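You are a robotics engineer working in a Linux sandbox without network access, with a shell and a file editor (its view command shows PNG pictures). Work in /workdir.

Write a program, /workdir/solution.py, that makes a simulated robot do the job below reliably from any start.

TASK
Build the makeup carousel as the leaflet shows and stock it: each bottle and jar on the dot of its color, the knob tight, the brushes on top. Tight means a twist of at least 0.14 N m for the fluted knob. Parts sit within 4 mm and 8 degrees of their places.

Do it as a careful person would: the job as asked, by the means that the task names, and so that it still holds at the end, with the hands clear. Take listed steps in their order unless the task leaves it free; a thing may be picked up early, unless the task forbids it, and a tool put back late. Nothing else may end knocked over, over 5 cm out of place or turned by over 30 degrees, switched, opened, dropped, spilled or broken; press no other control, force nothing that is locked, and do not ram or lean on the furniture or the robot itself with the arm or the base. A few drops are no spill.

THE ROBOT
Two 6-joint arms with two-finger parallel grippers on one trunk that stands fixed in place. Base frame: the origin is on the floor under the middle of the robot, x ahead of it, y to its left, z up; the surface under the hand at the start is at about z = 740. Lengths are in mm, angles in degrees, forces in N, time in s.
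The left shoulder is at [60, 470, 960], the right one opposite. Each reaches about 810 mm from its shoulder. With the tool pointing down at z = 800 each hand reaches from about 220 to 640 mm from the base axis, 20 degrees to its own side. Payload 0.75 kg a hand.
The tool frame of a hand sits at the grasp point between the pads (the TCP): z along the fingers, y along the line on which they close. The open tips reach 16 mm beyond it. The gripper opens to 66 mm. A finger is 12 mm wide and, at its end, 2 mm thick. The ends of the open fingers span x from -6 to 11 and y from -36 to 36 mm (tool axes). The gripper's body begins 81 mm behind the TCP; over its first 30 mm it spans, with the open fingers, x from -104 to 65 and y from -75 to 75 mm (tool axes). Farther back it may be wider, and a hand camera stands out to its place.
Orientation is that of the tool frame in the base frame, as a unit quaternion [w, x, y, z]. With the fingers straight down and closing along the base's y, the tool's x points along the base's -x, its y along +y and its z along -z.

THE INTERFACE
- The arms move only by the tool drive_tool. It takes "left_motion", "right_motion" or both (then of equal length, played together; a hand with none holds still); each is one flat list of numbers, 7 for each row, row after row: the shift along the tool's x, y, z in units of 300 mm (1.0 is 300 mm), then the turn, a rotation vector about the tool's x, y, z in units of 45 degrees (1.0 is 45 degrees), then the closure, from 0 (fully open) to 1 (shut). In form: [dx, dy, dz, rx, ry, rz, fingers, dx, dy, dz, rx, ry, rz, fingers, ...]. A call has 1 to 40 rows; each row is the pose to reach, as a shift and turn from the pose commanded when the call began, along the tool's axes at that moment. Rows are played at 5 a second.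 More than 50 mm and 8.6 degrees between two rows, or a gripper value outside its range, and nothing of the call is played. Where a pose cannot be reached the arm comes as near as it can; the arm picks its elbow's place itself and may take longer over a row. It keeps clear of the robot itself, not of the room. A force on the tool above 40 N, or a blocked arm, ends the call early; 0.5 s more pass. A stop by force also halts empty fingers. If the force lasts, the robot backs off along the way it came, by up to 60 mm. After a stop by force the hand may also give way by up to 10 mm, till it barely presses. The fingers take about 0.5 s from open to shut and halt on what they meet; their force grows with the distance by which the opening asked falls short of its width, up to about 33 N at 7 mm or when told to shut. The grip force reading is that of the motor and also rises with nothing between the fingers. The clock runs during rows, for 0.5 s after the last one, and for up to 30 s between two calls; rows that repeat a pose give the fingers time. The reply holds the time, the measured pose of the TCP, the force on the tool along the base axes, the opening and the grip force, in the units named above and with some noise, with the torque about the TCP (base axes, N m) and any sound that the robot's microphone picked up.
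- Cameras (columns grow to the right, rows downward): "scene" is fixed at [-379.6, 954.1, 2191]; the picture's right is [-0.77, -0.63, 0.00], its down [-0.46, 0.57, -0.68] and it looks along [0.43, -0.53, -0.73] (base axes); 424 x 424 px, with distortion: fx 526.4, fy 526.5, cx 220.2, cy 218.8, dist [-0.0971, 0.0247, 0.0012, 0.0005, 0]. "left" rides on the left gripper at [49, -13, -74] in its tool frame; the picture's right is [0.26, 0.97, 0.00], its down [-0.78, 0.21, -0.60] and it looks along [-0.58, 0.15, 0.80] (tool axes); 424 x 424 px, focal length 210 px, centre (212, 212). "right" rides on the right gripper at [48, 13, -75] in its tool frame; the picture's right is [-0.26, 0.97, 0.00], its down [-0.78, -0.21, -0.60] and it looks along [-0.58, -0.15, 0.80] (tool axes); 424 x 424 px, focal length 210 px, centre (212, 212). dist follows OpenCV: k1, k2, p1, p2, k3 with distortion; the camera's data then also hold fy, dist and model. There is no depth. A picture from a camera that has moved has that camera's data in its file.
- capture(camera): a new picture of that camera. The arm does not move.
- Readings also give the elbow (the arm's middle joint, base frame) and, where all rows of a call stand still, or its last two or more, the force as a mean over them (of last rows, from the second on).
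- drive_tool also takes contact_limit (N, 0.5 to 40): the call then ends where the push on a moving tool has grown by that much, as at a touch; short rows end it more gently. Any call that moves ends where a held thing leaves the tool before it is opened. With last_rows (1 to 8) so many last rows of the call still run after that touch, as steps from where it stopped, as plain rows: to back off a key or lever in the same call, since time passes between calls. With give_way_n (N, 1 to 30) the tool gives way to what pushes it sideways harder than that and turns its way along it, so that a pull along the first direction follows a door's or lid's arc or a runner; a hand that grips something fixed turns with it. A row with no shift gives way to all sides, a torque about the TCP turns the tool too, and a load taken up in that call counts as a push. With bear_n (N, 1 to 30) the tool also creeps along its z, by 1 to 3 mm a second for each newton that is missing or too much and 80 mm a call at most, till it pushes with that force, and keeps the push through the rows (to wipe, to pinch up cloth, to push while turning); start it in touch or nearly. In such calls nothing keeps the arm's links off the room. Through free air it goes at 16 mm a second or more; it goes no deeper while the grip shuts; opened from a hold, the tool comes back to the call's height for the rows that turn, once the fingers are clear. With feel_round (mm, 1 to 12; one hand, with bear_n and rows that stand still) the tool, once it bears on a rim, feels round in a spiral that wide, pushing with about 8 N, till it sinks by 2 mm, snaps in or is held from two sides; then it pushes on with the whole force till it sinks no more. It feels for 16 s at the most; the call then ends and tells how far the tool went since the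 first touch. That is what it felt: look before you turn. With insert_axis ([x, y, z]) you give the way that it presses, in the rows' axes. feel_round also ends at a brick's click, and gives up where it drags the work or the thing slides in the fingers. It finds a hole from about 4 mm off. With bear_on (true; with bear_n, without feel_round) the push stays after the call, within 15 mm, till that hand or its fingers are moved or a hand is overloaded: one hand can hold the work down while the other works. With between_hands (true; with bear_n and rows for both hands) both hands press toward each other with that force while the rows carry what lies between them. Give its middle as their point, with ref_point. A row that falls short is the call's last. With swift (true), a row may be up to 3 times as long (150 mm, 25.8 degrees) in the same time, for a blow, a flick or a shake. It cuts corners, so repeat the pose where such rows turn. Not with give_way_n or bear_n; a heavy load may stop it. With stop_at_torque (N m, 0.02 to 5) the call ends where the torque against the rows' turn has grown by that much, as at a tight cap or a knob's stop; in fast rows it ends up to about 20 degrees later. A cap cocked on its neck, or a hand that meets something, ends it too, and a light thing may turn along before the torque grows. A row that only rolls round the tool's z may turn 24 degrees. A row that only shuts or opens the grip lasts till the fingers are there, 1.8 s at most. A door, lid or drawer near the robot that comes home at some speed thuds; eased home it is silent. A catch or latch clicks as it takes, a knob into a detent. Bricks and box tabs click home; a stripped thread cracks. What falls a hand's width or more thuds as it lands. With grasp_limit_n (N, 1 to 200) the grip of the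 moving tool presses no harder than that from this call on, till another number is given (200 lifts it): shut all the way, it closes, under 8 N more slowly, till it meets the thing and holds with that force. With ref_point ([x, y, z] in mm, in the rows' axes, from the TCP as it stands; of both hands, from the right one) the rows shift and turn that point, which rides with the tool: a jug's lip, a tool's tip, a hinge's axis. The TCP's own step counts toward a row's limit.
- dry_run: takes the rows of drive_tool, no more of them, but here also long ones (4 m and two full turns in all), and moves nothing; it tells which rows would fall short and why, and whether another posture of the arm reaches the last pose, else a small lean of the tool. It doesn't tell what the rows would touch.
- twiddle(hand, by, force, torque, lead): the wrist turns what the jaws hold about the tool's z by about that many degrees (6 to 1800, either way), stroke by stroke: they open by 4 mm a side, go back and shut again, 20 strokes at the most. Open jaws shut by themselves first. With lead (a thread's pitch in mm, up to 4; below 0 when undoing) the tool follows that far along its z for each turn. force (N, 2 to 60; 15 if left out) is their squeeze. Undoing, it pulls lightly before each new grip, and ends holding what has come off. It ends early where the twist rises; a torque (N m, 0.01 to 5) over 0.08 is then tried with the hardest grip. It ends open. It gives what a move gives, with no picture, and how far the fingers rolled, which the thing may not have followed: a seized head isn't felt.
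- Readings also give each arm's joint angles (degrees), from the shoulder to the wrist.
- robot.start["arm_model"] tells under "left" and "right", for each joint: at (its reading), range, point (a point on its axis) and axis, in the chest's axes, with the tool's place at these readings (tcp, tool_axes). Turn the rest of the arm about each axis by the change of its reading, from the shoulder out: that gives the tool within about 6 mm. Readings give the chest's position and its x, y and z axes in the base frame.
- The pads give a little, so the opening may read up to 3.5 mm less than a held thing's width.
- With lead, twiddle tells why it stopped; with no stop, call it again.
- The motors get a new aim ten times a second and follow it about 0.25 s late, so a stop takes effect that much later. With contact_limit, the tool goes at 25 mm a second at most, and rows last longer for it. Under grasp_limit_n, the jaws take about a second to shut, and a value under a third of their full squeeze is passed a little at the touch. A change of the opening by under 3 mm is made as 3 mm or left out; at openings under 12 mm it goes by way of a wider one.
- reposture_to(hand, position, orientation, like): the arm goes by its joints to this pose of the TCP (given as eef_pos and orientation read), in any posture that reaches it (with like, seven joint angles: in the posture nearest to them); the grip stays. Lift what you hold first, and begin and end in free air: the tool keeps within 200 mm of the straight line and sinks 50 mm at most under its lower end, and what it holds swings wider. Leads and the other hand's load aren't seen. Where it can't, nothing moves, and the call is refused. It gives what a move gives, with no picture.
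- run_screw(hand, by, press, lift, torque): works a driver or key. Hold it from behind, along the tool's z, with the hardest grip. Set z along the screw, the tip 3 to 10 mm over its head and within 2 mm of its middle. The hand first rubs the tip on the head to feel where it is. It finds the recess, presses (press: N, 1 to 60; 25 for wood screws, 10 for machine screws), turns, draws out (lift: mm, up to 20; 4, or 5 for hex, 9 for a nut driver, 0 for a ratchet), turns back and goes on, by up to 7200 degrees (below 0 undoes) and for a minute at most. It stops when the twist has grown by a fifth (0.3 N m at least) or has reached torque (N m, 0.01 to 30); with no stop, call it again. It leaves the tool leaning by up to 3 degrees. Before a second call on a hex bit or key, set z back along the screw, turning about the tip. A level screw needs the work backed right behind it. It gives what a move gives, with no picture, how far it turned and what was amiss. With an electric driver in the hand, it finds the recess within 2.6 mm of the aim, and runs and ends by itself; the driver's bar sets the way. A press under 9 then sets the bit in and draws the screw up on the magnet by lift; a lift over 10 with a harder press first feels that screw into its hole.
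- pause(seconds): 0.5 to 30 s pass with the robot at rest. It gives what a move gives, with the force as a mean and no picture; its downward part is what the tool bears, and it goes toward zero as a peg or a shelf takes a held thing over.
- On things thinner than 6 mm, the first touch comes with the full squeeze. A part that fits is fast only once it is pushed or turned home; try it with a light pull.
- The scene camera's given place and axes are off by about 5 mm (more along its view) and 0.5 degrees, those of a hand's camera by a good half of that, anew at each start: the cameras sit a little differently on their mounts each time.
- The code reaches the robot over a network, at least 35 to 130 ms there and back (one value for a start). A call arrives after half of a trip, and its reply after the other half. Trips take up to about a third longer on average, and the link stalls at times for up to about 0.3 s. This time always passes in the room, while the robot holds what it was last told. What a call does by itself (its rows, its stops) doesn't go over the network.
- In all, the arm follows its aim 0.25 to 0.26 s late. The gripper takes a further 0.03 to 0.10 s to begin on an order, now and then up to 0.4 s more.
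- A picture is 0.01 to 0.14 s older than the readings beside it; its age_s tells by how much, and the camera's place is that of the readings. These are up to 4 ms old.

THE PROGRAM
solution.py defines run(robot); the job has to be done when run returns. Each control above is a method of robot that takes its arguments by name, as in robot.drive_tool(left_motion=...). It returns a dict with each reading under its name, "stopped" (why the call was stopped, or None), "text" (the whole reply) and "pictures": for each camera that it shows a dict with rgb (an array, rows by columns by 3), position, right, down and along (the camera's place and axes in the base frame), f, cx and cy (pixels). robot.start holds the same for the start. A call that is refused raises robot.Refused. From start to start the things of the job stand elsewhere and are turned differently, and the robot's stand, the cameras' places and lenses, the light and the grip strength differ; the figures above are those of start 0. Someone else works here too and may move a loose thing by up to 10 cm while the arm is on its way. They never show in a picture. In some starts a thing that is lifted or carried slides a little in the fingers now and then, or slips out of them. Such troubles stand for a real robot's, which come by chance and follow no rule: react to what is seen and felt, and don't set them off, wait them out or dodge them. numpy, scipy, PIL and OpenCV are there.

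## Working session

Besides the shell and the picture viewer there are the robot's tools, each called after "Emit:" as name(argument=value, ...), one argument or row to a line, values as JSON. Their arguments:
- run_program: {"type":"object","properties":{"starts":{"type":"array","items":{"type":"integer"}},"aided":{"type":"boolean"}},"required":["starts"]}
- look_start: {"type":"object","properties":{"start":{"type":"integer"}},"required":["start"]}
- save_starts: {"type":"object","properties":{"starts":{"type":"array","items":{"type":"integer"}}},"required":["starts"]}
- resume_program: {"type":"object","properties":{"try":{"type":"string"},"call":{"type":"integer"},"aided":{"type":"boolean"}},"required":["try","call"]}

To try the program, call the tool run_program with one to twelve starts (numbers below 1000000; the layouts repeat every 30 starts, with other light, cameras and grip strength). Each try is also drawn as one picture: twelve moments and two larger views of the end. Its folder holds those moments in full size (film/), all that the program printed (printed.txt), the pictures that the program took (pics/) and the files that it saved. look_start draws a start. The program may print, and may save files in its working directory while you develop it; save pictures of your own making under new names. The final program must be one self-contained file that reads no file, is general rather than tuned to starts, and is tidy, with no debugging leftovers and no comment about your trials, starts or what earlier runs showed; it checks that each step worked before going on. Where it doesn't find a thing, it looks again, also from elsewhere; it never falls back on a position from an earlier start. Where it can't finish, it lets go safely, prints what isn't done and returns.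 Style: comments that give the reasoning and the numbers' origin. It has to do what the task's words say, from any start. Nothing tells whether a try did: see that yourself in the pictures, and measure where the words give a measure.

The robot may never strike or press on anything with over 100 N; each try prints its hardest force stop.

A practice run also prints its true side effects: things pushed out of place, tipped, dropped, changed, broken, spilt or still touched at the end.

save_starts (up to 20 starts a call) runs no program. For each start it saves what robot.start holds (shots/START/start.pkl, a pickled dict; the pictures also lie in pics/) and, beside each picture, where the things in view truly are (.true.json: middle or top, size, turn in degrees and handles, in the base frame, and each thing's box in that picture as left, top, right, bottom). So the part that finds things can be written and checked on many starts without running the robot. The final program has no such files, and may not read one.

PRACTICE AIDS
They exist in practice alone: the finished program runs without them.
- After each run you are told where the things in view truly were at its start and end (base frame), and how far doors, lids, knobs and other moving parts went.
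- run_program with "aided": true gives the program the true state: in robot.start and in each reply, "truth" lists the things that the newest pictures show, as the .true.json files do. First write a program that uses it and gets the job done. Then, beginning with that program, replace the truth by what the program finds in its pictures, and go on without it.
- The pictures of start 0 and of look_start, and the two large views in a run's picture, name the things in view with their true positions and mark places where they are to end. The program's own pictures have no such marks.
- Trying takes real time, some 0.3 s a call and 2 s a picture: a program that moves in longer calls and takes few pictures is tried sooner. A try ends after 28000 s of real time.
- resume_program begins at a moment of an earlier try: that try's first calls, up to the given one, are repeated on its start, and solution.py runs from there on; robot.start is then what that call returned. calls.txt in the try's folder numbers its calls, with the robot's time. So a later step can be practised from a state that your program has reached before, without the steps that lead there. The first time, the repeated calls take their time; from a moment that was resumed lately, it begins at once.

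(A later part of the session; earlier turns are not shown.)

View /workdir/v/b.png

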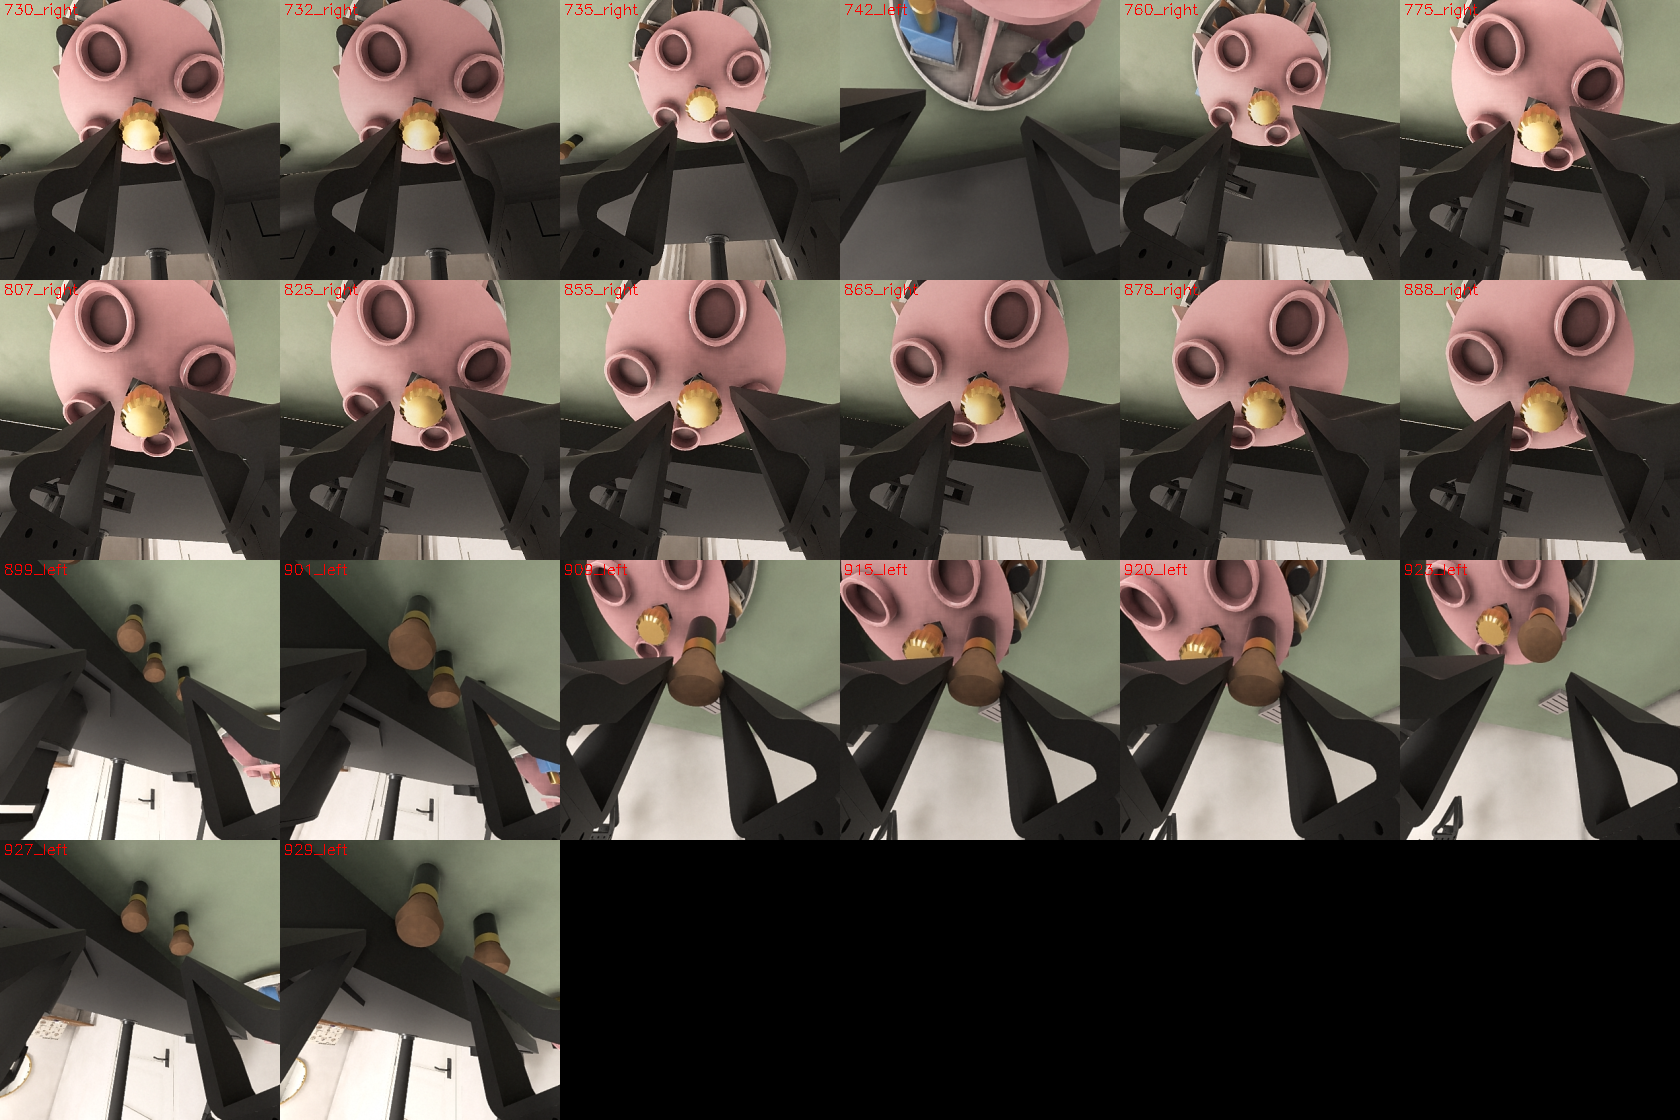

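View /workdir/v/a.png

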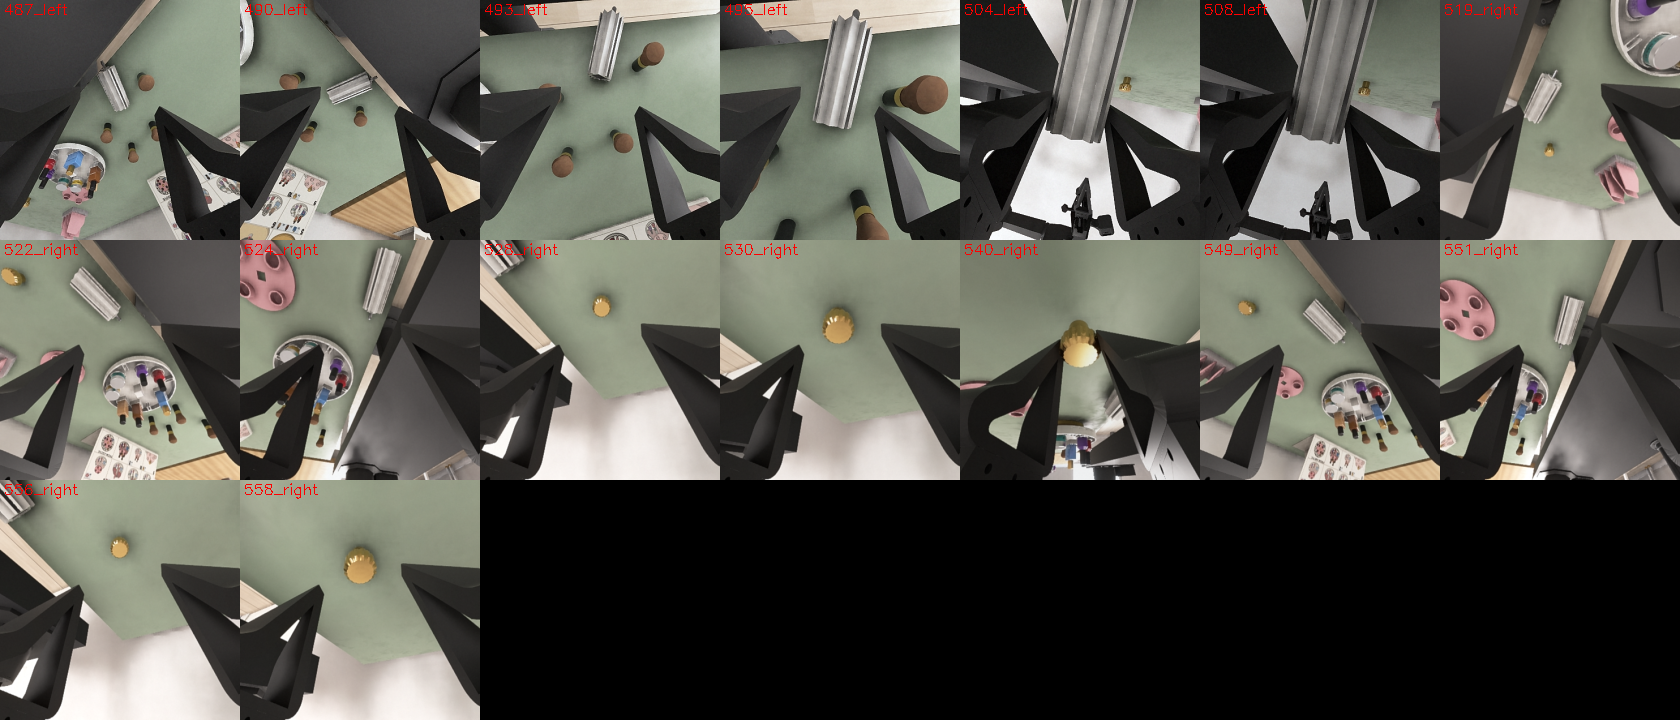

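```bash
cd /workdir; ls; wc -l src/*.py solution.py; ls tries* 2>/dev/null | tail -30
```

```text
dev
pics
runs
shots
solution.py
src
start0
tools
v
   117 src/a_head.py
   160 src/b_shape.py
   214 src/c_parts.py
   219 src/d_view.py
    87 src/e_kin.py
    87 src/f_cal.py
   192 src/g_arm.py
   225 src/h_find.py
   320 src/i_world.py
   328 src/j_plan.py
   412 src/k_hands.py
   344 src/l_job.py
  2682 solution.py
  5387 total
```

```bash
cd /workdir; cat src/l_job.py
```

```text
# -------------------------------------------------------------------------------- the job

COMFORT = 4.0   # plans that cost more are at the edge of the reach: the thing is moved nearer first
THREAD = 6.9    # how far above the deck the knob rests on the stud before it is turned
STROKE = 150    # how far the wrist rolls each way to turn the knob
TIGHT = 0.2     # N m: the 0.14 that is asked for, and twice the error of the wrist's measure


class Job(Hands):
    """The steps of the leaflet."""

    def __init__(self, robot):
        super().__init__(robot)
        self.tight = False
        self.patience = 40   # troubles in all; steps lie within steps, and their tries would multiply

    def persist(self, step, thing, *details):
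        """Does a step; after a trouble, puts things in order, looks again and tries anew."""
        for attempt in range(7):
            try:
                if attempt:
                    self.recover(thing)
                return step(thing, *details)
            except Trouble as trouble:
                print("Try %d with the %s: %s." % (attempt + 1, thing.name, trouble))
                self.seen()
            self.patience -= 1
            if self.patience <= 0:
                break
        raise Trouble("the %s would not go into its place" % thing.name)

    def recover(self, thing):
        for arm in self.arms:
            if not (arm.grips and arm.held is thing and thing.home):   # a divider is hard to put back
                self.empty(arm)
        if thing.home and thing.parent is thing.home.host:
            found = self.find_in_rack(thing)
        else:
            found = thing.parent is not None or self.find_again(thing)
        if not found:
            raise Trouble("the %s is not to be found" % thing.name)

    def empty(self, arm):
        """Frees a hand, whether it still has its load or has lost it."""
        thing = arm.held
        if thing and not arm.grips and thing.home:   # anywhere else, a divider is too flat to be taken
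            self.release(arm, thing.home.T, thing.home.host)
        elif thing and not arm.grips:
            self.release(arm, upright(*thing.spot, TABLE_Z, yaw_of(thing.T)))
        elif thing and thing.home:
            self.insert(arm, thing.home)
        elif thing:
            seats = self.planner.parking(thing, arm, arm)
            seat = next((seat for seat in seats if self.planner.best_turn(arm, seat)), thing.origin)
            if seat is None:
                raise Trouble("there is no place to put the " + thing.name)
            self.set_down(arm, seat)

    def stow(self, thing, seat=None, avoid=()):
        """Puts a thing elsewhere on the table; with a seat, where an arm can take it on to that."""
        way = self.planner.stowage(thing, seat, avoid) or (thing.lies and self.planner.relaying(thing))
        if not way:
            self.make_room(thing)
            raise Trouble("there was no way to move the " + thing.name)
        plan, parking = way
        self.log("stow", thing.name, plan.arm.side, round(plan.cost, 1), parking.T[:2, 3], round(180 - lean_of(plan.grasp)))
        self.pick(thing, plan)
        self.set_down(plan.arm, parking)

    def make_room(self, thing):
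        """Takes away the neighbour that hems a thing in the most: the nearer and taller, the more."""
        middle, avoid = thing.disc[0], [(thing.disc[0], 85)]   # the hand is 160 mm wide
        others = [t for t in self.world.loose() if t is not thing and t.kind not in (FOOT, EMPTY_RACK)]
        for other in sorted(others, key=lambda t: norm(t.spot - middle) - t.kind.radius - t.kind.height / 2)[:3]:
            if self.planner.stowage(other, None, avoid):
                return self.persist(self.stow, other, None, avoid)

    def put_back(self, divider):
        """Stands a divider upright in its slot. For that, it may be held by the corner that is to meet the column."""
        plan = self.planner.plan(divider, divider.home)
        if plan:
            self.pick(divider, plan)
            self.insert(plan.arm, divider.home)
            self.recover(divider)

    def prepare(self, thing, seat):
        """A plan that takes a thing to a seat, after standing it up or moving it nearer if need be."""
        for _ in range(3):
            if thing.lies:
                self.stow(thing, seat)
        plan = None if thing.lies else self.planner.plan(thing, seat)
        if thing.parent is None and (plan is None or plan.cost > COMFORT):
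            self.stow(thing, seat)
            plan = self.planner.plan(thing, seat)
        elif thing.home and plan is None and norm(offset(thing.home.T, thing.T)) > 2:
            self.put_back(thing)
            plan = self.planner.plan(thing, seat)
        if plan is None:
            raise Trouble("neither arm can bring the %s to its place" % thing.name)
        self.log("plan", thing.name, plan.arm.side, round(plan.cost, 1), round(180 - lean_of(plan.grasp)))
        return plan

    def place_foot(self, foot):
        """Clears a site that both arms reach well, and slides the foot there."""
        spot, blockers = self.planner.site()
        for thing in blockers:
            self.persist(self.stow, thing)
        if norm(spot - foot.spot) > 1:
            seat = Seat(None, upright(*spot, TABLE_Z))
            plan = self.planner.plan(foot, seat, lift=30)
            if plan is None:
                raise Trouble("neither arm can move the foot")
            arm = plan.arm
            self.pick(foot, plan)
            try:
                # An outstretched arm cannot lift it, but takes off some of its weight.
                seat = self.planner.best_turn(arm, seat, lift=30) or seat
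                arm.line(raised(arm.T, 4), 4, free=False)
                arm.line(self.at(arm, seat, 4), 7, free=False)
                arm.line(self.at(arm, seat, 0), 4, free=False)
                self.log("slid", offset(seat.T, foot.T), arm.reply[arm.side + "_force"])
            finally:
                self.release(arm, upright(*foot.spot, TABLE_Z, yaw_of(foot.T)))
            if not self.spot(foot, arm.look(), 8) or norm(spot - foot.spot) > 15:
                raise Trouble("the foot has not come along")
        self.planner.keep_clear = [(foot.spot, TURNTABLE.radius + 25)]

    def check_foot(self, arm, foot):
        """Looks at the foot with the arm whose load is going to hide it."""
        if not self.spot(foot, self.view(arm, foot.T[:3, 3], 260), 8):
            if not self.find_again(foot):
                raise Trouble("the foot is not to be found")
            self.persist(self.place_foot, foot)
            raise Trouble("the foot had been moved")

    def fit(self, thing, seat):
        """Takes a thing, from wherever it is, into its seat, and checks that it is there."""
        arm = thing.parent if thing.parent in self.arms else self.planner.nearer_arm(thing.spot)
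        if thing.seat is None:
            if arm.held and not self.planner.best_turn(arm, seat):
                self.empty(arm)
            if arm.held is None:
                plan = self.prepare(thing, seat)
                arm = plan.arm
                if seat.guide.kind is FOOT and thing.parent is None:
                    self.check_foot(arm, seat.guide)
                self.pick(thing, plan)
            thing.seat = self.insert(arm, seat)
        self.check_seated(arm, thing)

    def check_seated(self, arm, thing):
        seat, amiss = thing.seat, []
        for turned in (None, 60, -60, 0):
            picture = arm.watcher.look() if turned is None else self.view(arm, thing.ball[0], 210, turned)
            verdict = self.see_seated(thing, picture)
            if verdict is True:
                return
            amiss += [] if verdict is None else [verdict]
        thing.seat = None
        if len(amiss) > 1:
            thing.put(amiss[-1], seat.host)
            raise Trouble("the %s does not sit right" % thing.name)
        thing.put(upright(*thing.spot, TABLE_Z))
        if not thing.home and self.find_again(thing):
            raise Trouble("the %s has fallen onto the table" % thing.name)
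        thing.seat = seat
        thing.put(seat.T, seat.host)
        print("The %s was put in its place, but cannot be made out there." % thing.name)

    def fit_all(self, things, seats):
        """Fills seats with things that are all alike."""
        things, seats = list(things), list(seats)
        while things:
            plans = [[self.planner.plan(thing, seat) for seat in seats] for thing in things]
            costs = np.array([[plan.cost if plan else 100 for plan in row] for row in plans])
            # Of the best pairing, the hardest pair that has a plan goes first, while there is room.
            i, j = max(zip(*linear_sum_assignment(costs)), key=lambda pair: costs[pair] % 100)
            thing = things.pop(i)
            self.persist(self.fit, thing, seats.pop(j))
            self.mark(thing.name)

    def pockets(self, turntable):
        """The pocket for each kind of bottle and jar, by the colour of its dot."""
        pictures, seats = [p for arm in self.arms for p in self.gauge(arm, turntable)], {}
        for kinds in (JARS, LACQUERS, [PERFUME], FOUNDATIONS):
            dots = [at for at, name in POCKETS if kinds[0].name.endswith(name)]
            if kinds in TWINS:
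                dots = by_paint(kinds, dots, [self.world.dot_colour(at, pictures) for at in dots])
            for kind, at in zip(kinds, dots):
                seats[kind] = Seat(turntable, upright(*at, FLOOR), kind.period, POCKET_TOP - FLOOR, turntable)
        return seats

    @contextlib.contextmanager
    def braced(self, arm):
        """An arm pinches a divider meanwhile, so that the carousel cannot turn."""
        divider, grasp = self.planner.brace(arm)
        self.travel(arm, divider.T @ grasp @ pose((0, 0, -70)))
        arm.open_to(OPEN)
        self.spot(self.world.one(TURNTABLE), arm.look())
        arm.open_to(BRACE_GAP)
        try:
            arm.line(divider.T @ grasp @ pose((0, 0, -25)), 10)
            arm.line(divider.T @ grasp, 6)
            arm.settle(divider.T @ grasp, PAD, (2, 2, 3, 3, 3, 3), 2)
            arm.shut()
            self.log("brace", arm.gap, 180 - lean_of(grasp))
            if not 1.2 < arm.gap < 6:
                raise Trouble("the fingers missed the divider")
            yield
        finally:
            arm.open_to(BRACE_GAP)
            arm.line(divider.T @ grasp @ pose((0, 0, -70)), 10)

    def knob_height(self, knob, picture):
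        """Sees how far above the deck the knob is on its stud."""
        deck, fits = knob.parent, []
        # Screwing down in a hand that stays put, the knob may draw the column and the deck up.
        seen = picture.camera @ self.world.sight(deck, picture, 4, (5, 5, 3, 0.5, 0.5, 4)).T
        deck.slide(seen)
        for height in (-1, 3, THREAD):
            knob.local = upright(0, 0, DECK_FLOOR + height)
            fits.append(self.world.sight(knob, picture, 1, (0.5, 0.5, 2, 0.5, 0.5, 5)))
        fit = max(fits, key=evidence)
        z = (picture.camera @ fit.T)[2, 3]
        knob.local = upright(0, 0, z - deck.T[2, 3])
        self.log("knob", round(z - seen[2, 3] - DECK_FLOOR, 1), round(fit.match, 2), round(seen[2, 3] - deck.T[2, 3], 1))
        if fit.match < 0.5:
            raise Trouble("the knob is not on its stud")
        return z - seen[2, 3] - DECK_FLOOR

    def stroke(self, arm, friction, step):
        """Turns the knob as far as the wrist goes. Returns whether it has become tight."""
        twists = [0]
        while arm.aim[5] < STROKE:
            # Once it bears on the deck, the twist grows by up to 0.025 N m a degree.
            angle = min(arm.aim[5] + (4 if twists[-1] > 0.07 else step), STROKE + 8)
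            twists.append(arm.roll(angle) - friction)
            self.log("twist", round(arm.aim[5]), round(twists[-1], 2))
            # A weak grip may slip before it gets to TIGHT, and then keeps its twist a long way.
            if min(twists[-2:]) > TIGHT or min(twists[-6:]) > TIGHT - 0.035:
                return True
        return False

    def tighten(self, knob):
        helper, arm = self.arms

        def on_knob(above):
            q = arm.reading_for(leaning(carry(knob.T, UP * (KNOB.grip.points[0][2] + PAD[2] + above)), 0, 0))
            return arm.calibration.tool(np.r_[q[:5], -STROKE])

        self.park(arm)
        with self.braced(helper):
            self.travel(arm, on_knob(45))
            arm.open_to(KNOB.grip.width + 18)
            try:
                friction = np.median([arm.roll(angle - STROKE) for angle in range(10, 80, 10)])
                self.log("friction", round(friction, 3))
                arm.roll(-STROKE)
                height = self.knob_height(knob, arm.look())
                arm.line(on_knob(0), 8)
                for _ in range(16):   # twice as many strokes as the thread is long
                    arm.settle(on_knob(0), PAD * (0, 0, 1), (1.7, 1.7, 3, 1.5, 1.5, 10), 3)
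                    arm.shut()
                    tight = self.stroke(arm, friction, 43 if height > 2.5 else 12)
                    arm.roll(arm.q[5])
                    if tight:   # this seats the column, in case it was drawn up
                        arm.line(raised(arm.T, -4), 4, free=False)
                        arm.relax()
                    arm.open_to(KNOB.grip.width + 14)
                    arm.roll(-STROKE)
                    height = self.knob_height(knob, arm.look())
                    if tight and height < 1.5:
                        knob.seat, self.tight = knob.seat._replace(local=knob.local), True
                        return
                raise Trouble("the knob does not get tight")
            finally:
                arm.open_to(KNOB.grip.width + 14)
                arm.line(raised(arm.T, 45), 12)
                self.park(arm)

    def find_kit(self):
        for aside in (0, 20, -20):
            try:
                return self.survey(aside)
            except Trouble as trouble:
                print("Looking over the table: %s." % trouble)
        raise Trouble("the kit is not all to be found")

    def build(self):
        self.find_kit()
        self.mark("survey")
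        one, every = self.world.one, self.world.all
        foot, turntable, column, deck = one(FOOT), one(TURNTABLE), one(COLUMN), one(DECK)
        self.persist(self.place_foot, foot)
        self.mark("foot")
        self.fit_all(every(RING), [Seat(foot, upright(0, 0, 14), 0, 37, foot, 2.6)])
        # Turned so that the left hand can later hold a divider with an easy wrist.
        yaw = heading(SHOULDER["left"][:2] - foot.spot) - 52 - yaw_of(foot.T)
        self.fit_all([turntable], [Seat(foot, upright(0, 0, 26, yaw), 90, 25, foot, 2.6)])
        for kind, seat in self.persist(self.pockets, turntable).items():
            self.fit_all(every(kind), [seat])
        self.fit_all([column], [Seat(turntable, upright(0, 0, FLOOR), 90, 32, turntable)])
        grooves = [upright(0, 0, 0, yaw) @ upright(60.5, 0, FLOOR) for yaw in range(0, 360, 90)]
        self.fit_all(every(DIVIDER), [Seat(turntable, T, 360, 100, turntable, chamfer=3.5) for T in grooves])
        self.fit_all([deck], [Seat(column, upright(0, 0, 102), 90, 5, turntable)])
        self.fit_all(every(KNOB), [Seat(deck, upright(0, 0, DECK_FLOOR + THREAD), 0, 7.2, deck)])
        self.persist(self.tighten, one(KNOB))
        self.mark("tight")
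        self.fit_all(every(BRUSH), [Seat(deck, upright(*at, DECK_FLOOR), 0, 13, deck, chamfer=4.5) for at in CUPS])
        for brush in every(BRUSH):   # a hand may have brushed against one of the earlier ones
            self.persist(self.fit, brush, brush.seat)

    def leave(self):
        """Empties both hands and takes them clear."""
        for arm in self.arms:
            try:
                self.empty(arm)
            except Trouble:
                if arm.held:   # straight down, onto whatever is there
                    with contextlib.suppress(Trouble):
                        self.lower(arm, Seat(None, pose((*arm.held.spot, TABLE_Z), arm.held.T[:3, :3])))
                    self.release(arm, arm.held.T)
        for arm in self.arms:
            if self.world.table:
                self.park(arm)

    def undone(self):
        """What is not done yet."""
        if self.world.table is None:
            return ["nothing is built"]
        parts = [t.name for t in self.world.things if t.seat is None and t.kind not in (FOOT, EMPTY_RACK)]
        return ["the %s is not in its place" % name for name in parts] + ["the knob is not tight"] * (not self.tight)


def run(robot):
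    job = Job(robot)
    for phase in (job.build, job.leave):
        try:
            phase()
        except Exception as trouble:   # whatever it is, the hands still have to let go
            print("Giving up: %s." % trouble)
    print("Not done: " + "; ".join(job.undone()) + "." if job.undone() else "The carousel is built and stocked.")
```

```bash
cd /workdir; cat src/k_hands.py
```

```text
# ------------------------------------------------------------------------------- looking

def rest_pose(side):
    return leaning((300, -470 * MIRROR[side], 1080), 0, 0)


# The right hand's views for the survey (x, y, z, yaw, tilt), mirrored for the left one. They
# cover the table between them, and differ in every joint, which the calibration needs.
VIEWS = ((260, -440, 1030, 15, -10), (420, -480, 1090, 105, -20), (480, -500, 1090, 90, -10),
         (400, -500, 1040, -30, 0), (360, -380, 1060, 15, -20), (340, -260, 1030, 15, -20),
         (460, -180, 1060, -60, -10), (360, -60, 1000, 60, -10), (260, -100, 1030, 30, -10))
RESTING = (6, 6, 0.15, 0.1, 0.1, 4)   # spreads of a thing that can only have slid and turned
# Of an outline in its right place, 0.65 and more lies on edges; in a wrong place, under 0.5.
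SEEN = 0.56
GLIMPSE = 0.08   # a smaller share of an outline tells nothing


class Eyes:
    """Moves the hand cameras about, and keeps the world model true to their pictures."""

    def __init__(self, robot):
        self.world = World()
        self.arms = left, right = Arm(robot, "left"), Arm(robot, "right")
        left.mate, right.mate = right, left
        self.planner = Planner(self.world, self.arms)

    def tour(self, arm, aside=0):
        """Pictures of an arm's half of the table, taken from high above anything on it."""
        s, pictures = MIRROR[arm.side], []
        for x, y, z, yaw, tilt in VIEWS:
            T = leaning((x - abs(aside) / 2, y * s, z), (yaw + aside) * s, tilt)
            arm.track(swing(arm.q, arm.reading_for(T)))
            pictures.append(arm.look())
        arm.track(swing(arm.q, arm.reading_for(rest_pose(arm.side))))
        return pictures

    def survey(self, aside):
        """Calibrates both arms and finds the kit, with the views turned aside by some degrees."""
        for arm in self.arms:
            arm.calibration = Calibration(arm.side)
            arm.track(swing(arm.q, arm.reading_for(rest_pose(arm.side))))
        tours = [self.tour(arm, aside) for arm in self.arms]
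        own_fingers = [finger_sighting(tour, OPEN) for tour in tours]
        adjust(own_fingers, {})
        pictures = tours[0] + tours[1]
        for p in pictures:
            p.cover_fingers(OPEN)
        sightings, places = colour_sightings(pictures)
        adjust(own_fingers + sightings, places)
        # The landmarks' edges sharpen the calibration enough to tell the smaller things apart.
        for kinds in (LANDMARKS, KIT):
            missing = self.world.search(kinds, pictures)
            self.world.refine(pictures, own_fingers)
        if missing:
            raise Trouble("not found: " + ", ".join(kind.name for kind in missing))
        self.world.tell_twins_apart(pictures)
        self.world.table = Table(pictures, self.world.things)
        self.world.unpack_rack()

    def park(self, arm):
        if norm(arm.T[:2, 3] - rest_pose(arm.side)[:2, 3]) > 40 or arm.T[2, 3] < 1040:
            arm.track(self.planner.route(arm, rest_pose(arm.side)))

    def travel(self, arm, T):
        if arm.mate.closure < 1:
            self.park(arm.mate)
        arm.track(self.planner.route(arm, T))

    def view(self, arm, point, distance, turned=0):
        """A picture of a point from above."""
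        self.travel(arm, self.planner.viewpoint(arm, point, distance, turned))
        arm.open_to(OPEN)
        return arm.look()

    def spot(self, thing, picture, span=3, enough=SEEN):
        """Corrects the place of a thing at rest. Returns whether it is there, or None if it is hidden."""
        fit = self.world.sight(thing, picture, span, RESTING)
        if fit.visible > GLIMPSE and fit.match < 0.7 and thing.kind in (TURNTABLE, DECK):
            # These turn at a touch, with all that is on them.
            before = thing.local
            self.world.find_turn(thing, [picture], np.arange(-44, 45, 2), 5)
            fit = max(fit, self.world.sight(thing, picture, 5, RESTING), key=evidence)
            thing.local = before
        self.log("spot", thing.name, offset(thing.T, picture.camera @ fit.T)[[0, 1, 2, 5]], round(fit.match, 2), round(fit.visible, 2))
        if fit.visible < GLIMPSE:
            return None
        if fit.match > enough:
            thing.slide(picture.camera @ fit.T)
        return fit.match > enough

    def find_near(self, thing, least):
        """Looks for a thing round its last place, standing or toppled. Returns whether it was found."""
        arm, last, pictures = self.planner.nearer_arm(thing.spot), np.array([*thing.disc[0], TABLE_Z]), []
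        for turned in (0, 70, -70):
            pictures.append(self.view(arm, last, 330, turned))
            # By its outline alone, a squat thing on its head would pass for one that stands.
            if not thing.lies and thing.kind not in SQUAT and self.spot(thing, pictures[-1], 6, 0.7):
                return True
            if len(pictures) > 1 and self.world.locate(thing, pictures, least, lost=True):
                if any(self.spot(thing, p, 6) for p in self.world.best_views(thing, pictures)[:1]):
                    return True
        return False

    def find_again(self, thing):
        """Like find_near, and then all over the table, which leaves fewer things to take it for."""
        if self.find_near(thing, 0.3):
            return True
        for arm in self.arms:
            self.park(arm)
        pictures = self.tour(self.arms[0]) + self.tour(self.arms[1])
        return self.world.locate(thing, pictures, 0.15, lost=True) and self.find_near(thing, 0.2)

    def find_in_rack(self, divider):
        """Looks how a divider stands that may have fallen back. Returns whether it is to be seen."""
        rack = divider.parent
        arm = self.planner.nearer_arm(rack.spot)
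        pictures = [self.view(arm, rack.T[:3, 3], 300, turned) for turned in (0, 70)]
        self.spot(rack, pictures[0], 6, 0.45)   # dividers that stand amiss lower its match
        found = self.world.find_rest(divider, pictures, IN_SLOT + BESIDE_SLOT)
        for other in self.world.riders(rack):   # it may have pushed its neighbours over
            if other is not divider:
                self.world.find_rest(other, pictures, IN_SLOT)
        self.log("lean", found, [offset(t.home.T, t.T @ t.lean).round() for t in self.world.riders(rack)])
        return found if any(self.spot(rack, p, 6) for p in pictures) else self.find_again(rack)

    def gauge(self, arm, thing):
        """Takes out what height error the survey has left, by how big a wide part looks from close
        by. Returns the pictures."""
        pictures = [self.view(arm, thing.T[:3, 3], 220, turned) for turned in (50, -50)]
        fits = [(p, self.world.sight(thing, p, 6, (5, 5, 5, 1, 1, 4))) for p in pictures]
        poses = [p.camera @ fit.T for p, fit in fits if fit.match > SEEN]
        self.log("gauge", arm.side, [(round((p.camera @ f.T)[2, 3] - thing.T[2, 3], 1), round(f.match, 2)) for p, f in fits])
        if poses:
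            arm.calibration.sag += np.clip(np.mean([T[2, 3] for T in poses]) - thing.T[2, 3], -4, 4)
        self.spot(thing, pictures[-1], 6)
        return pictures

    def post(self, arm, seat):
        """A hand sees its own divider edge on. This posts the other hand where it sees its face."""
        helper, guide = arm.mate, seat.guide
        T = self.planner.lookout(helper, arm, seat)
        if T is None:
            return
        self.travel(helper, T)
        helper.open_to(OPEN)
        across, along = helper.look(), arm.look()
        for picture in (across, along):
            self.spot(guide, picture, 4)
        # The arms' calibrations differ by a millimetre or two. What both see takes that out.
        fit, top = self.world.sight(guide, across, 4, (3, 3, 1.5, 0.2, 0.2, 0.5)), UP * seat.entry
        helper.skew = across.skew = (carry(guide.T, top) - carry(across.camera @ fit.T, top)) * (fit.match > SEEN)
        self.log("post", helper.skew, round(fit.match, 2), round(fit.visible, 2))
        if self.see_held(arm, across) is not None:
            self.see_held(arm, along)

    def fit_held(self, arm, picture, spreads, may_slide=True):
        """Corrects how the load lies in the fingers, within spreads in the tool's axes. Returns by
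        how much (mm) its foot was off, or None if it is not to be made out."""
        thing, about = arm.held, inverse(arm.held.local) @ pose(PAD)
        expected, others = inverse(picture.camera) @ thing.T, self.world.in_the_way(thing, picture.camera)
        fit = picture.fit(thing.kind.shape, expected, firmness(spreads, about), others, (6, 4, 3, 2, 1.5, 1.5))
        self.log("held", picture.calibration.side, offset(expected @ about, fit.T @ about), round(fit.match, 2), round(fit.visible, 2))
        if fit.visible < GLIMPSE:
            return 0.0
        # Between flat pads it can slide two ways and swing about the line on which they close.
        for far, good in ((9, 0.72), (21, 0.6)):
            if may_slide and fit.match < good:
                slides = itertools.product(range(-far, far + 1, 3), range(-6, 22, 3), range(-15 - far, 16 + far, 4))
                poses = [thing.T @ about @ nudge((x, 0, z, 0, swung, 0)) @ inverse(about) for x, z, swung in slides]
                if not thing.kind.grip.period:   # held by a round cap, it can also twist
                    poses += [thing.T @ upright(0, 0, 0, by) for by in range(-42, 45, 6)]
                loose = firmness(np.maximum(spreads, (4, 0, 4, 0, 5, 0)), about)
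                best = self.world.sight_among(thing, picture, poses, 3, loose)
                self.log("slid?", offset(expected @ about, best.T @ about), round(best.match, 2), round(best.visible, 2))
                fit = best if best.match > 0.65 and evidence(best) > 1.2 * evidence(fit) else fit
        if fit.match < 0.45:
            return None
        thing.put(picture.camera @ fit.T, arm)
        return norm(offset(expected, fit.T)[:3])

    def see_held(self, arm, picture):
        """Like fit_held, with each camera trusted for what it can tell."""
        if arm.held.kind is not DIVIDER:
            return self.fit_held(arm, picture, (0.7, 0.4, 0.3, 0.5, 1.5, 1.5))
        if picture.calibration is not arm.calibration:
            return self.fit_held(arm, picture, (2, 0.02, 2, 0.02, 3, 0.02))
        return self.fit_held(arm, picture, (0.02, 0.4, 0.02, 0.5, 0.02, 1.5), may_slide=False) or 0.0

    def see_pressing(self, arm, seat):
        """Looks how the load lies while it may press on its seat. Returns the nudge of its lead from
        where that belongs, and by how many degrees the push rocks the carousel."""
        picture, guide, lead = arm.watcher.look(), seat.guide, pose(arm.held.kind.lead)
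        self.see_held(arm, picture)
        T = guide.T
        if guide.kind in (TURNTABLE, DECK):
            # It rocks about the edge of the glide ring, by up to 5 degrees.
            ring = self.world.one(RING)
            pivot = upright(*ring.spot, ring.T[2, 3] + RING.height, heading((seat.T @ lead)[:2, 3] - ring.spot))
            pivot = pivot @ pose((RING.radius, 0, 0))
            poses = [pivot @ nudge((0, 0, 0, 0, rock, 0)) @ inverse(pivot) @ spun(T, yaw)
                     for rock in (0, 2.5, 5) for yaw in (-3, 0, 3)]
            fit = self.world.sight_among(guide, picture, poses, 2, firmness((2, 2, 0.3, 1, 2, 4), inverse(T) @ pivot))
            self.log("rocked", offset(T, picture.camera @ fit.T), round(fit.match, 2), round(fit.visible, 2))
            if fit.visible > GLIMPSE:
                T = picture.camera @ fit.T if fit.match > SEEN else T
        lie = offset(T @ inverse(guide.T) @ seat.T @ lead, arm.held.T @ lead)
        self.log("lie", lie, round(lean_of(T), 1), arm.reply[arm.side + "_force"])
        return lie, lean_of(T)

    def see_seated(self, thing, picture):
        """Whether a picture shows a thing in its seat (True), amiss near it (its pose) or not at all (None)."""
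        seat, radius = thing.seat, thing.ball[1]
        if thing.kind is DIVIDER and abs(unit(picture.camera[:3, 3] - thing.ball[0]) @ thing.T[:3, 1]) < 0.25:
            return None   # edge on
        self.spot(seat.guide, picture)
        fit = self.world.sight(thing, picture, 2, (0.7, 0.7, 4, 0.7, 0.7, 2))
        if fit.match < 0.68 and fit.visible > GLIMPSE:
            leans = np.arange(-3, 4) * min(8, 200 / radius)
            poses = [raised(thing.T, height) @ nudge((0, 0, 0, a, b, c)) for height, a, b, c in itertools.product(
                np.linspace(0, min(seat.entry + 2, 24), 3), leans, leans, leans[::3] if thing.kind.period else [0])]
            amiss = self.world.sight_among(thing, picture, poses, 6, firmness((3, 3, 4, 4, 4, 6)))
            fit = amiss if evidence(amiss) > 1.2 * evidence(fit) else fit
        T = picture.camera @ fit.T
        d = offset(thing.T, T)
        self.log("after", d, round(fit.match, 2), round(fit.visible, 2))
        if fit.match < 0.6 or fit.visible < GLIMPSE:
            return None
        # The turntable is judged by its height alone: it hides the foot, which may have been pushed.
        aside = norm(d[:2]) * (thing.kind is not TURNTABLE)
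        return True if aside < 4.5 and d[2] < min(6, seat.entry / 2) and lean_of(T) < 6 else T


# ------------------------------------------------------------------------------ handling

class Hands(Eyes):
    """Picks things up and sets them down."""

    def confirm(self, thing, picture, span):
        # Seen edge on, a divider hardly shows its place. What it stands in does, if less sharply.
        shown, enough = (thing.parent, 0.45) if thing.kind is DIVIDER else (thing, SEEN)
        # Some views show only faint edges. What was found there time and again needs less proof.
        if not self.spot(shown, picture, span, max(enough - 0.06 * (len(thing.tried) - 1), 0.35)):
            raise Trouble("the %s is not where it was" % thing.name)

    def pick(self, thing, plan):
        arm, width = plan.arm, plan.width
        T = thing.T @ plan.grasp
        thing.tried.append(T)
        depth = thing.depth(T)
        behind = T @ pose((0, 0, max(depth + 50, TRAVEL_Z - T[2, 3] + 17) / T[2, 2]))
        q = arm.calibration.reading_for(behind)
        direct = lean_of(T) > 135 and strain(q) < np.inf and self.planner.clearance(arm, q, OPEN, self.arms) > 8
        if direct:
            self.travel(arm, behind)
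            arm.open_to(OPEN)
        self.confirm(thing, arm.look() if direct else self.view(arm, thing.T[:3, 3], 260), 8)
        over = raised(thing.T @ plan.grasp, depth + 12)
        if direct:
            arm.line(over, 15)
        else:
            self.travel(arm, over)
        self.confirm(thing, arm.look(), 5)
        arm.open_to(plan.opening)
        T = thing.T @ plan.grasp
        over = raised(T, depth + 3)
        if thing.kind is DIVIDER:   # however it leans, the fingers have to straddle its top
            over = over @ pose(carry(inverse(over) @ thing.T @ thing.lean, UP * DIVIDER.height) * (0, 1, 0))
        arm.line(over, 15)
        arm.line(T, 8)
        arm.settle(T, PAD, (1.2, 1.2, 1.3, 2, 2, 2), 4)
        arm.shut()
        self.log("grip", arm.gap, offset(T, arm.T))
        if not max(width - 4, 1.2) < arm.gap < width + 2:
            arm.open_to(plan.opening)
            raise Trouble("the fingers missed the " + thing.name)
        # The fingers have centred it between them, and squared it up if it has flat sides.
        miss = carry(inverse(arm.T) @ T, PAD) - PAD
        thing.origin = None if thing.parent else Seat(None, thing.T, 360)
        thing.parent, thing.local = arm, pose(miss * (1, 0, 1)) @ inverse(plan.grasp)
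        arm.held, arm.width, thing.tried, thing.lean = thing, width, [], np.eye(4)

    def at(self, arm, seat, height):
        """The tool's pose that holds its load so far above a seat."""
        return raised(seat.T @ inverse(arm.held.local), height)

    def height(self, arm, seat):
        return arm.held.T[2, 3] - seat.T[2, 3]

    def aim(self, arm, seat):
        """Looks at the load and at its seat. Returns by how much the load had slid, or None."""
        picture = arm.watcher.look()
        slid = self.see_held(arm, picture)
        if seat.guide and self.spot(seat.guide, picture, 4) is False and seat.guide.parent is None:
            raise Trouble("the %s is not where it was" % seat.guide.name)
        return slid

    def bring(self, arm, seat):
        """Brings the load over a seat and looks at both. Returns the seat, turned to suit the arm."""
        for _ in range(3):
            turned = self.planner.best_turn(arm, seat)
            if turned is None:
                raise Trouble("the %s cannot be set down the way it lies in the fingers" % arm.held.name)
            self.travel(arm, self.at(arm, turned, seat.entry + 25))
            if grooved(arm.held, seat):
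                self.post(arm, turned)
            slid = self.aim(arm, seat)
            if slid is None and seat.host:
                raise Trouble("the %s does not lie in the fingers as it should" % arm.held.name)
            if slid is None or slid < 6:
                break
        return turned

    def enter(self, arm, seat):
        """Gets the load started in its seat. The joints scatter by about as much as the seats
        forgive, so it may land on the rim: then it is lifted and tried again, a little aside."""
        thing, hover = arm.held, seat.entry + 3
        for attempt in range(14):
            # The golden angle spreads the later tries evenly round the aim.
            aside = turn(2, 137.5 * attempt)[:, 0] * seat.play / 2 * np.sqrt(max(attempt - 2, 0))
            if grooved(thing, seat):   # the groove is 7 mm deep, and the column's top is in the way behind it
                aside += min(1.5 + 0.5 * attempt, 3) * seat.T[:3, 0]
            arm.line(shifted(self.at(arm, seat, hover), aside), 8)
            if attempt:
                self.aim(arm, seat)
            over = shifted(self.at(arm, seat, hover), aside)
            arm.settle(over, carry(thing.local, thing.kind.lead), (0.8, 0.8, 2, 1.5, 1.5, 2), 3)
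            for push in (0, 4):
                goal = max(seat.entry - seat.chamfer - 2.5, -1.5) - push
                arm.line(raised(over, goal - hover), 4, free=False)
                lie, rock = self.see_pressing(arm, seat)
                if askew(lie, seat):
                    break
                if lie[2] < seat.inside:
                    return
                if lie[2] > seat.entry - 2 or rock > 2.5:
                    break
            hover = np.clip(lie[2] + 3, hover, seat.entry + 10)   # clear of what it has met
        raise Trouble("the %s does not go into its place" % thing.name)

    def lower(self, arm, seat):
        """Lowers the load until the seat bears it. Where it sticks, it is eased, and turned a little."""
        for stalls, wiggle in enumerate((0, 0, 1.2, -1.2, 2.4, -2.4, 0)):
            if stalls:
                stuck = self.height(arm, seat)
                arm.line(self.at(arm, seat, np.clip(seat.inside - 2, stuck + 3, stuck + 10)), 6, free=False)
                self.realign(arm, seat)
            height, before = self.height(arm, seat), np.inf
            while 1.5 < height < before - 4:
                before, goal = height, max(height - 10, -2.1)
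                T = spun(self.at(arm, seat, goal), wiggle, carry(seat.T, arm.held.kind.lead))
                arm.line(T, 5, free=False)
                height = self.height(arm, seat)
                self.log("lowered", round(goal), offset(seat.T, arm.held.T), arm.reply[arm.side + "_force"])
            if height < 3.5 or (seat.host is None and stalls):
                break
        arm.relax()

    def realign(self, arm, seat):
        """Looks again, part way down, and lines a divider up with its grooves."""
        self.aim(arm, seat)
        if grooved(arm.held, seat):
            T = self.at(arm, seat, self.height(arm, seat))
            arm.settle(T, carry(arm.held.local, DIVIDER.lead), (1.5, 1.5, 4, 2, 2, 0.8), 2)

    def release(self, arm, T, parent=None):
        """Lets go of the load, which is then at T, and rises clear of it."""
        thing, arm.held = arm.held, None
        thing.put(T, parent)
        arm.open_to(max(arm.width, thing.kind.grip.width) + 9)   # a brush's head is wider than its handle
        arm.line(raised(arm.T, max(thing.depth(arm.T), 0) + 21), 12)

    def set_down(self, arm, seat):
        """Sets the load on the table."""
        seat = self.bring(arm, seat)
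        arm.line(self.at(arm, seat, 6), 10)
        self.lower(arm, seat)
        self.release(arm, pose((*arm.held.spot, seat.T[2, 3]), seat.T[:3, :3]))

    def insert(self, arm, seat):
        """Puts the load into a seat. Returns the seat, as it was turned."""
        seat = self.bring(arm, seat)
        try:
            self.enter(arm, seat)
            if grooved(arm.held, seat):
                # Sliding down the column, it can turn the carousel, and would then miss its second
                # groove, which is 15 mm high.
                self.lower(arm, seat._replace(local=raised(seat.local, 23)))
                self.realign(arm, seat)
            self.lower(arm, seat)
            lie, _ = self.see_pressing(arm, seat)
            # What sticks in the last part of the way drops home as the fingers open.
            if lie[2] > min(seat.inside, 10) or (lie[2] > 3.5 and askew(lie, seat)):
                raise Trouble("the %s sticks" % arm.held.name)
        except Trouble:
            if arm.grips:
                raise
            # It has left the fingers right over its seat. The check will show where it went.
        self.release(arm, seat.T, seat.host)
        return seat


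def grooved(thing, seat):
    """Whether a thing is a divider on its way into the carousel."""
    return thing.kind is DIVIDER and seat.host is not None and seat.host.kind is TURNTABLE


def askew(lie, seat):
    """Whether a part lies too far aside or leans too much to be in its seat. The taller that is, the
    more an error of a degree or two in the carousel's lean adds to the measure."""
    return norm(lie[:2]) > 4 + seat.entry / 35 or norm(lie[3:5]) > 7
```

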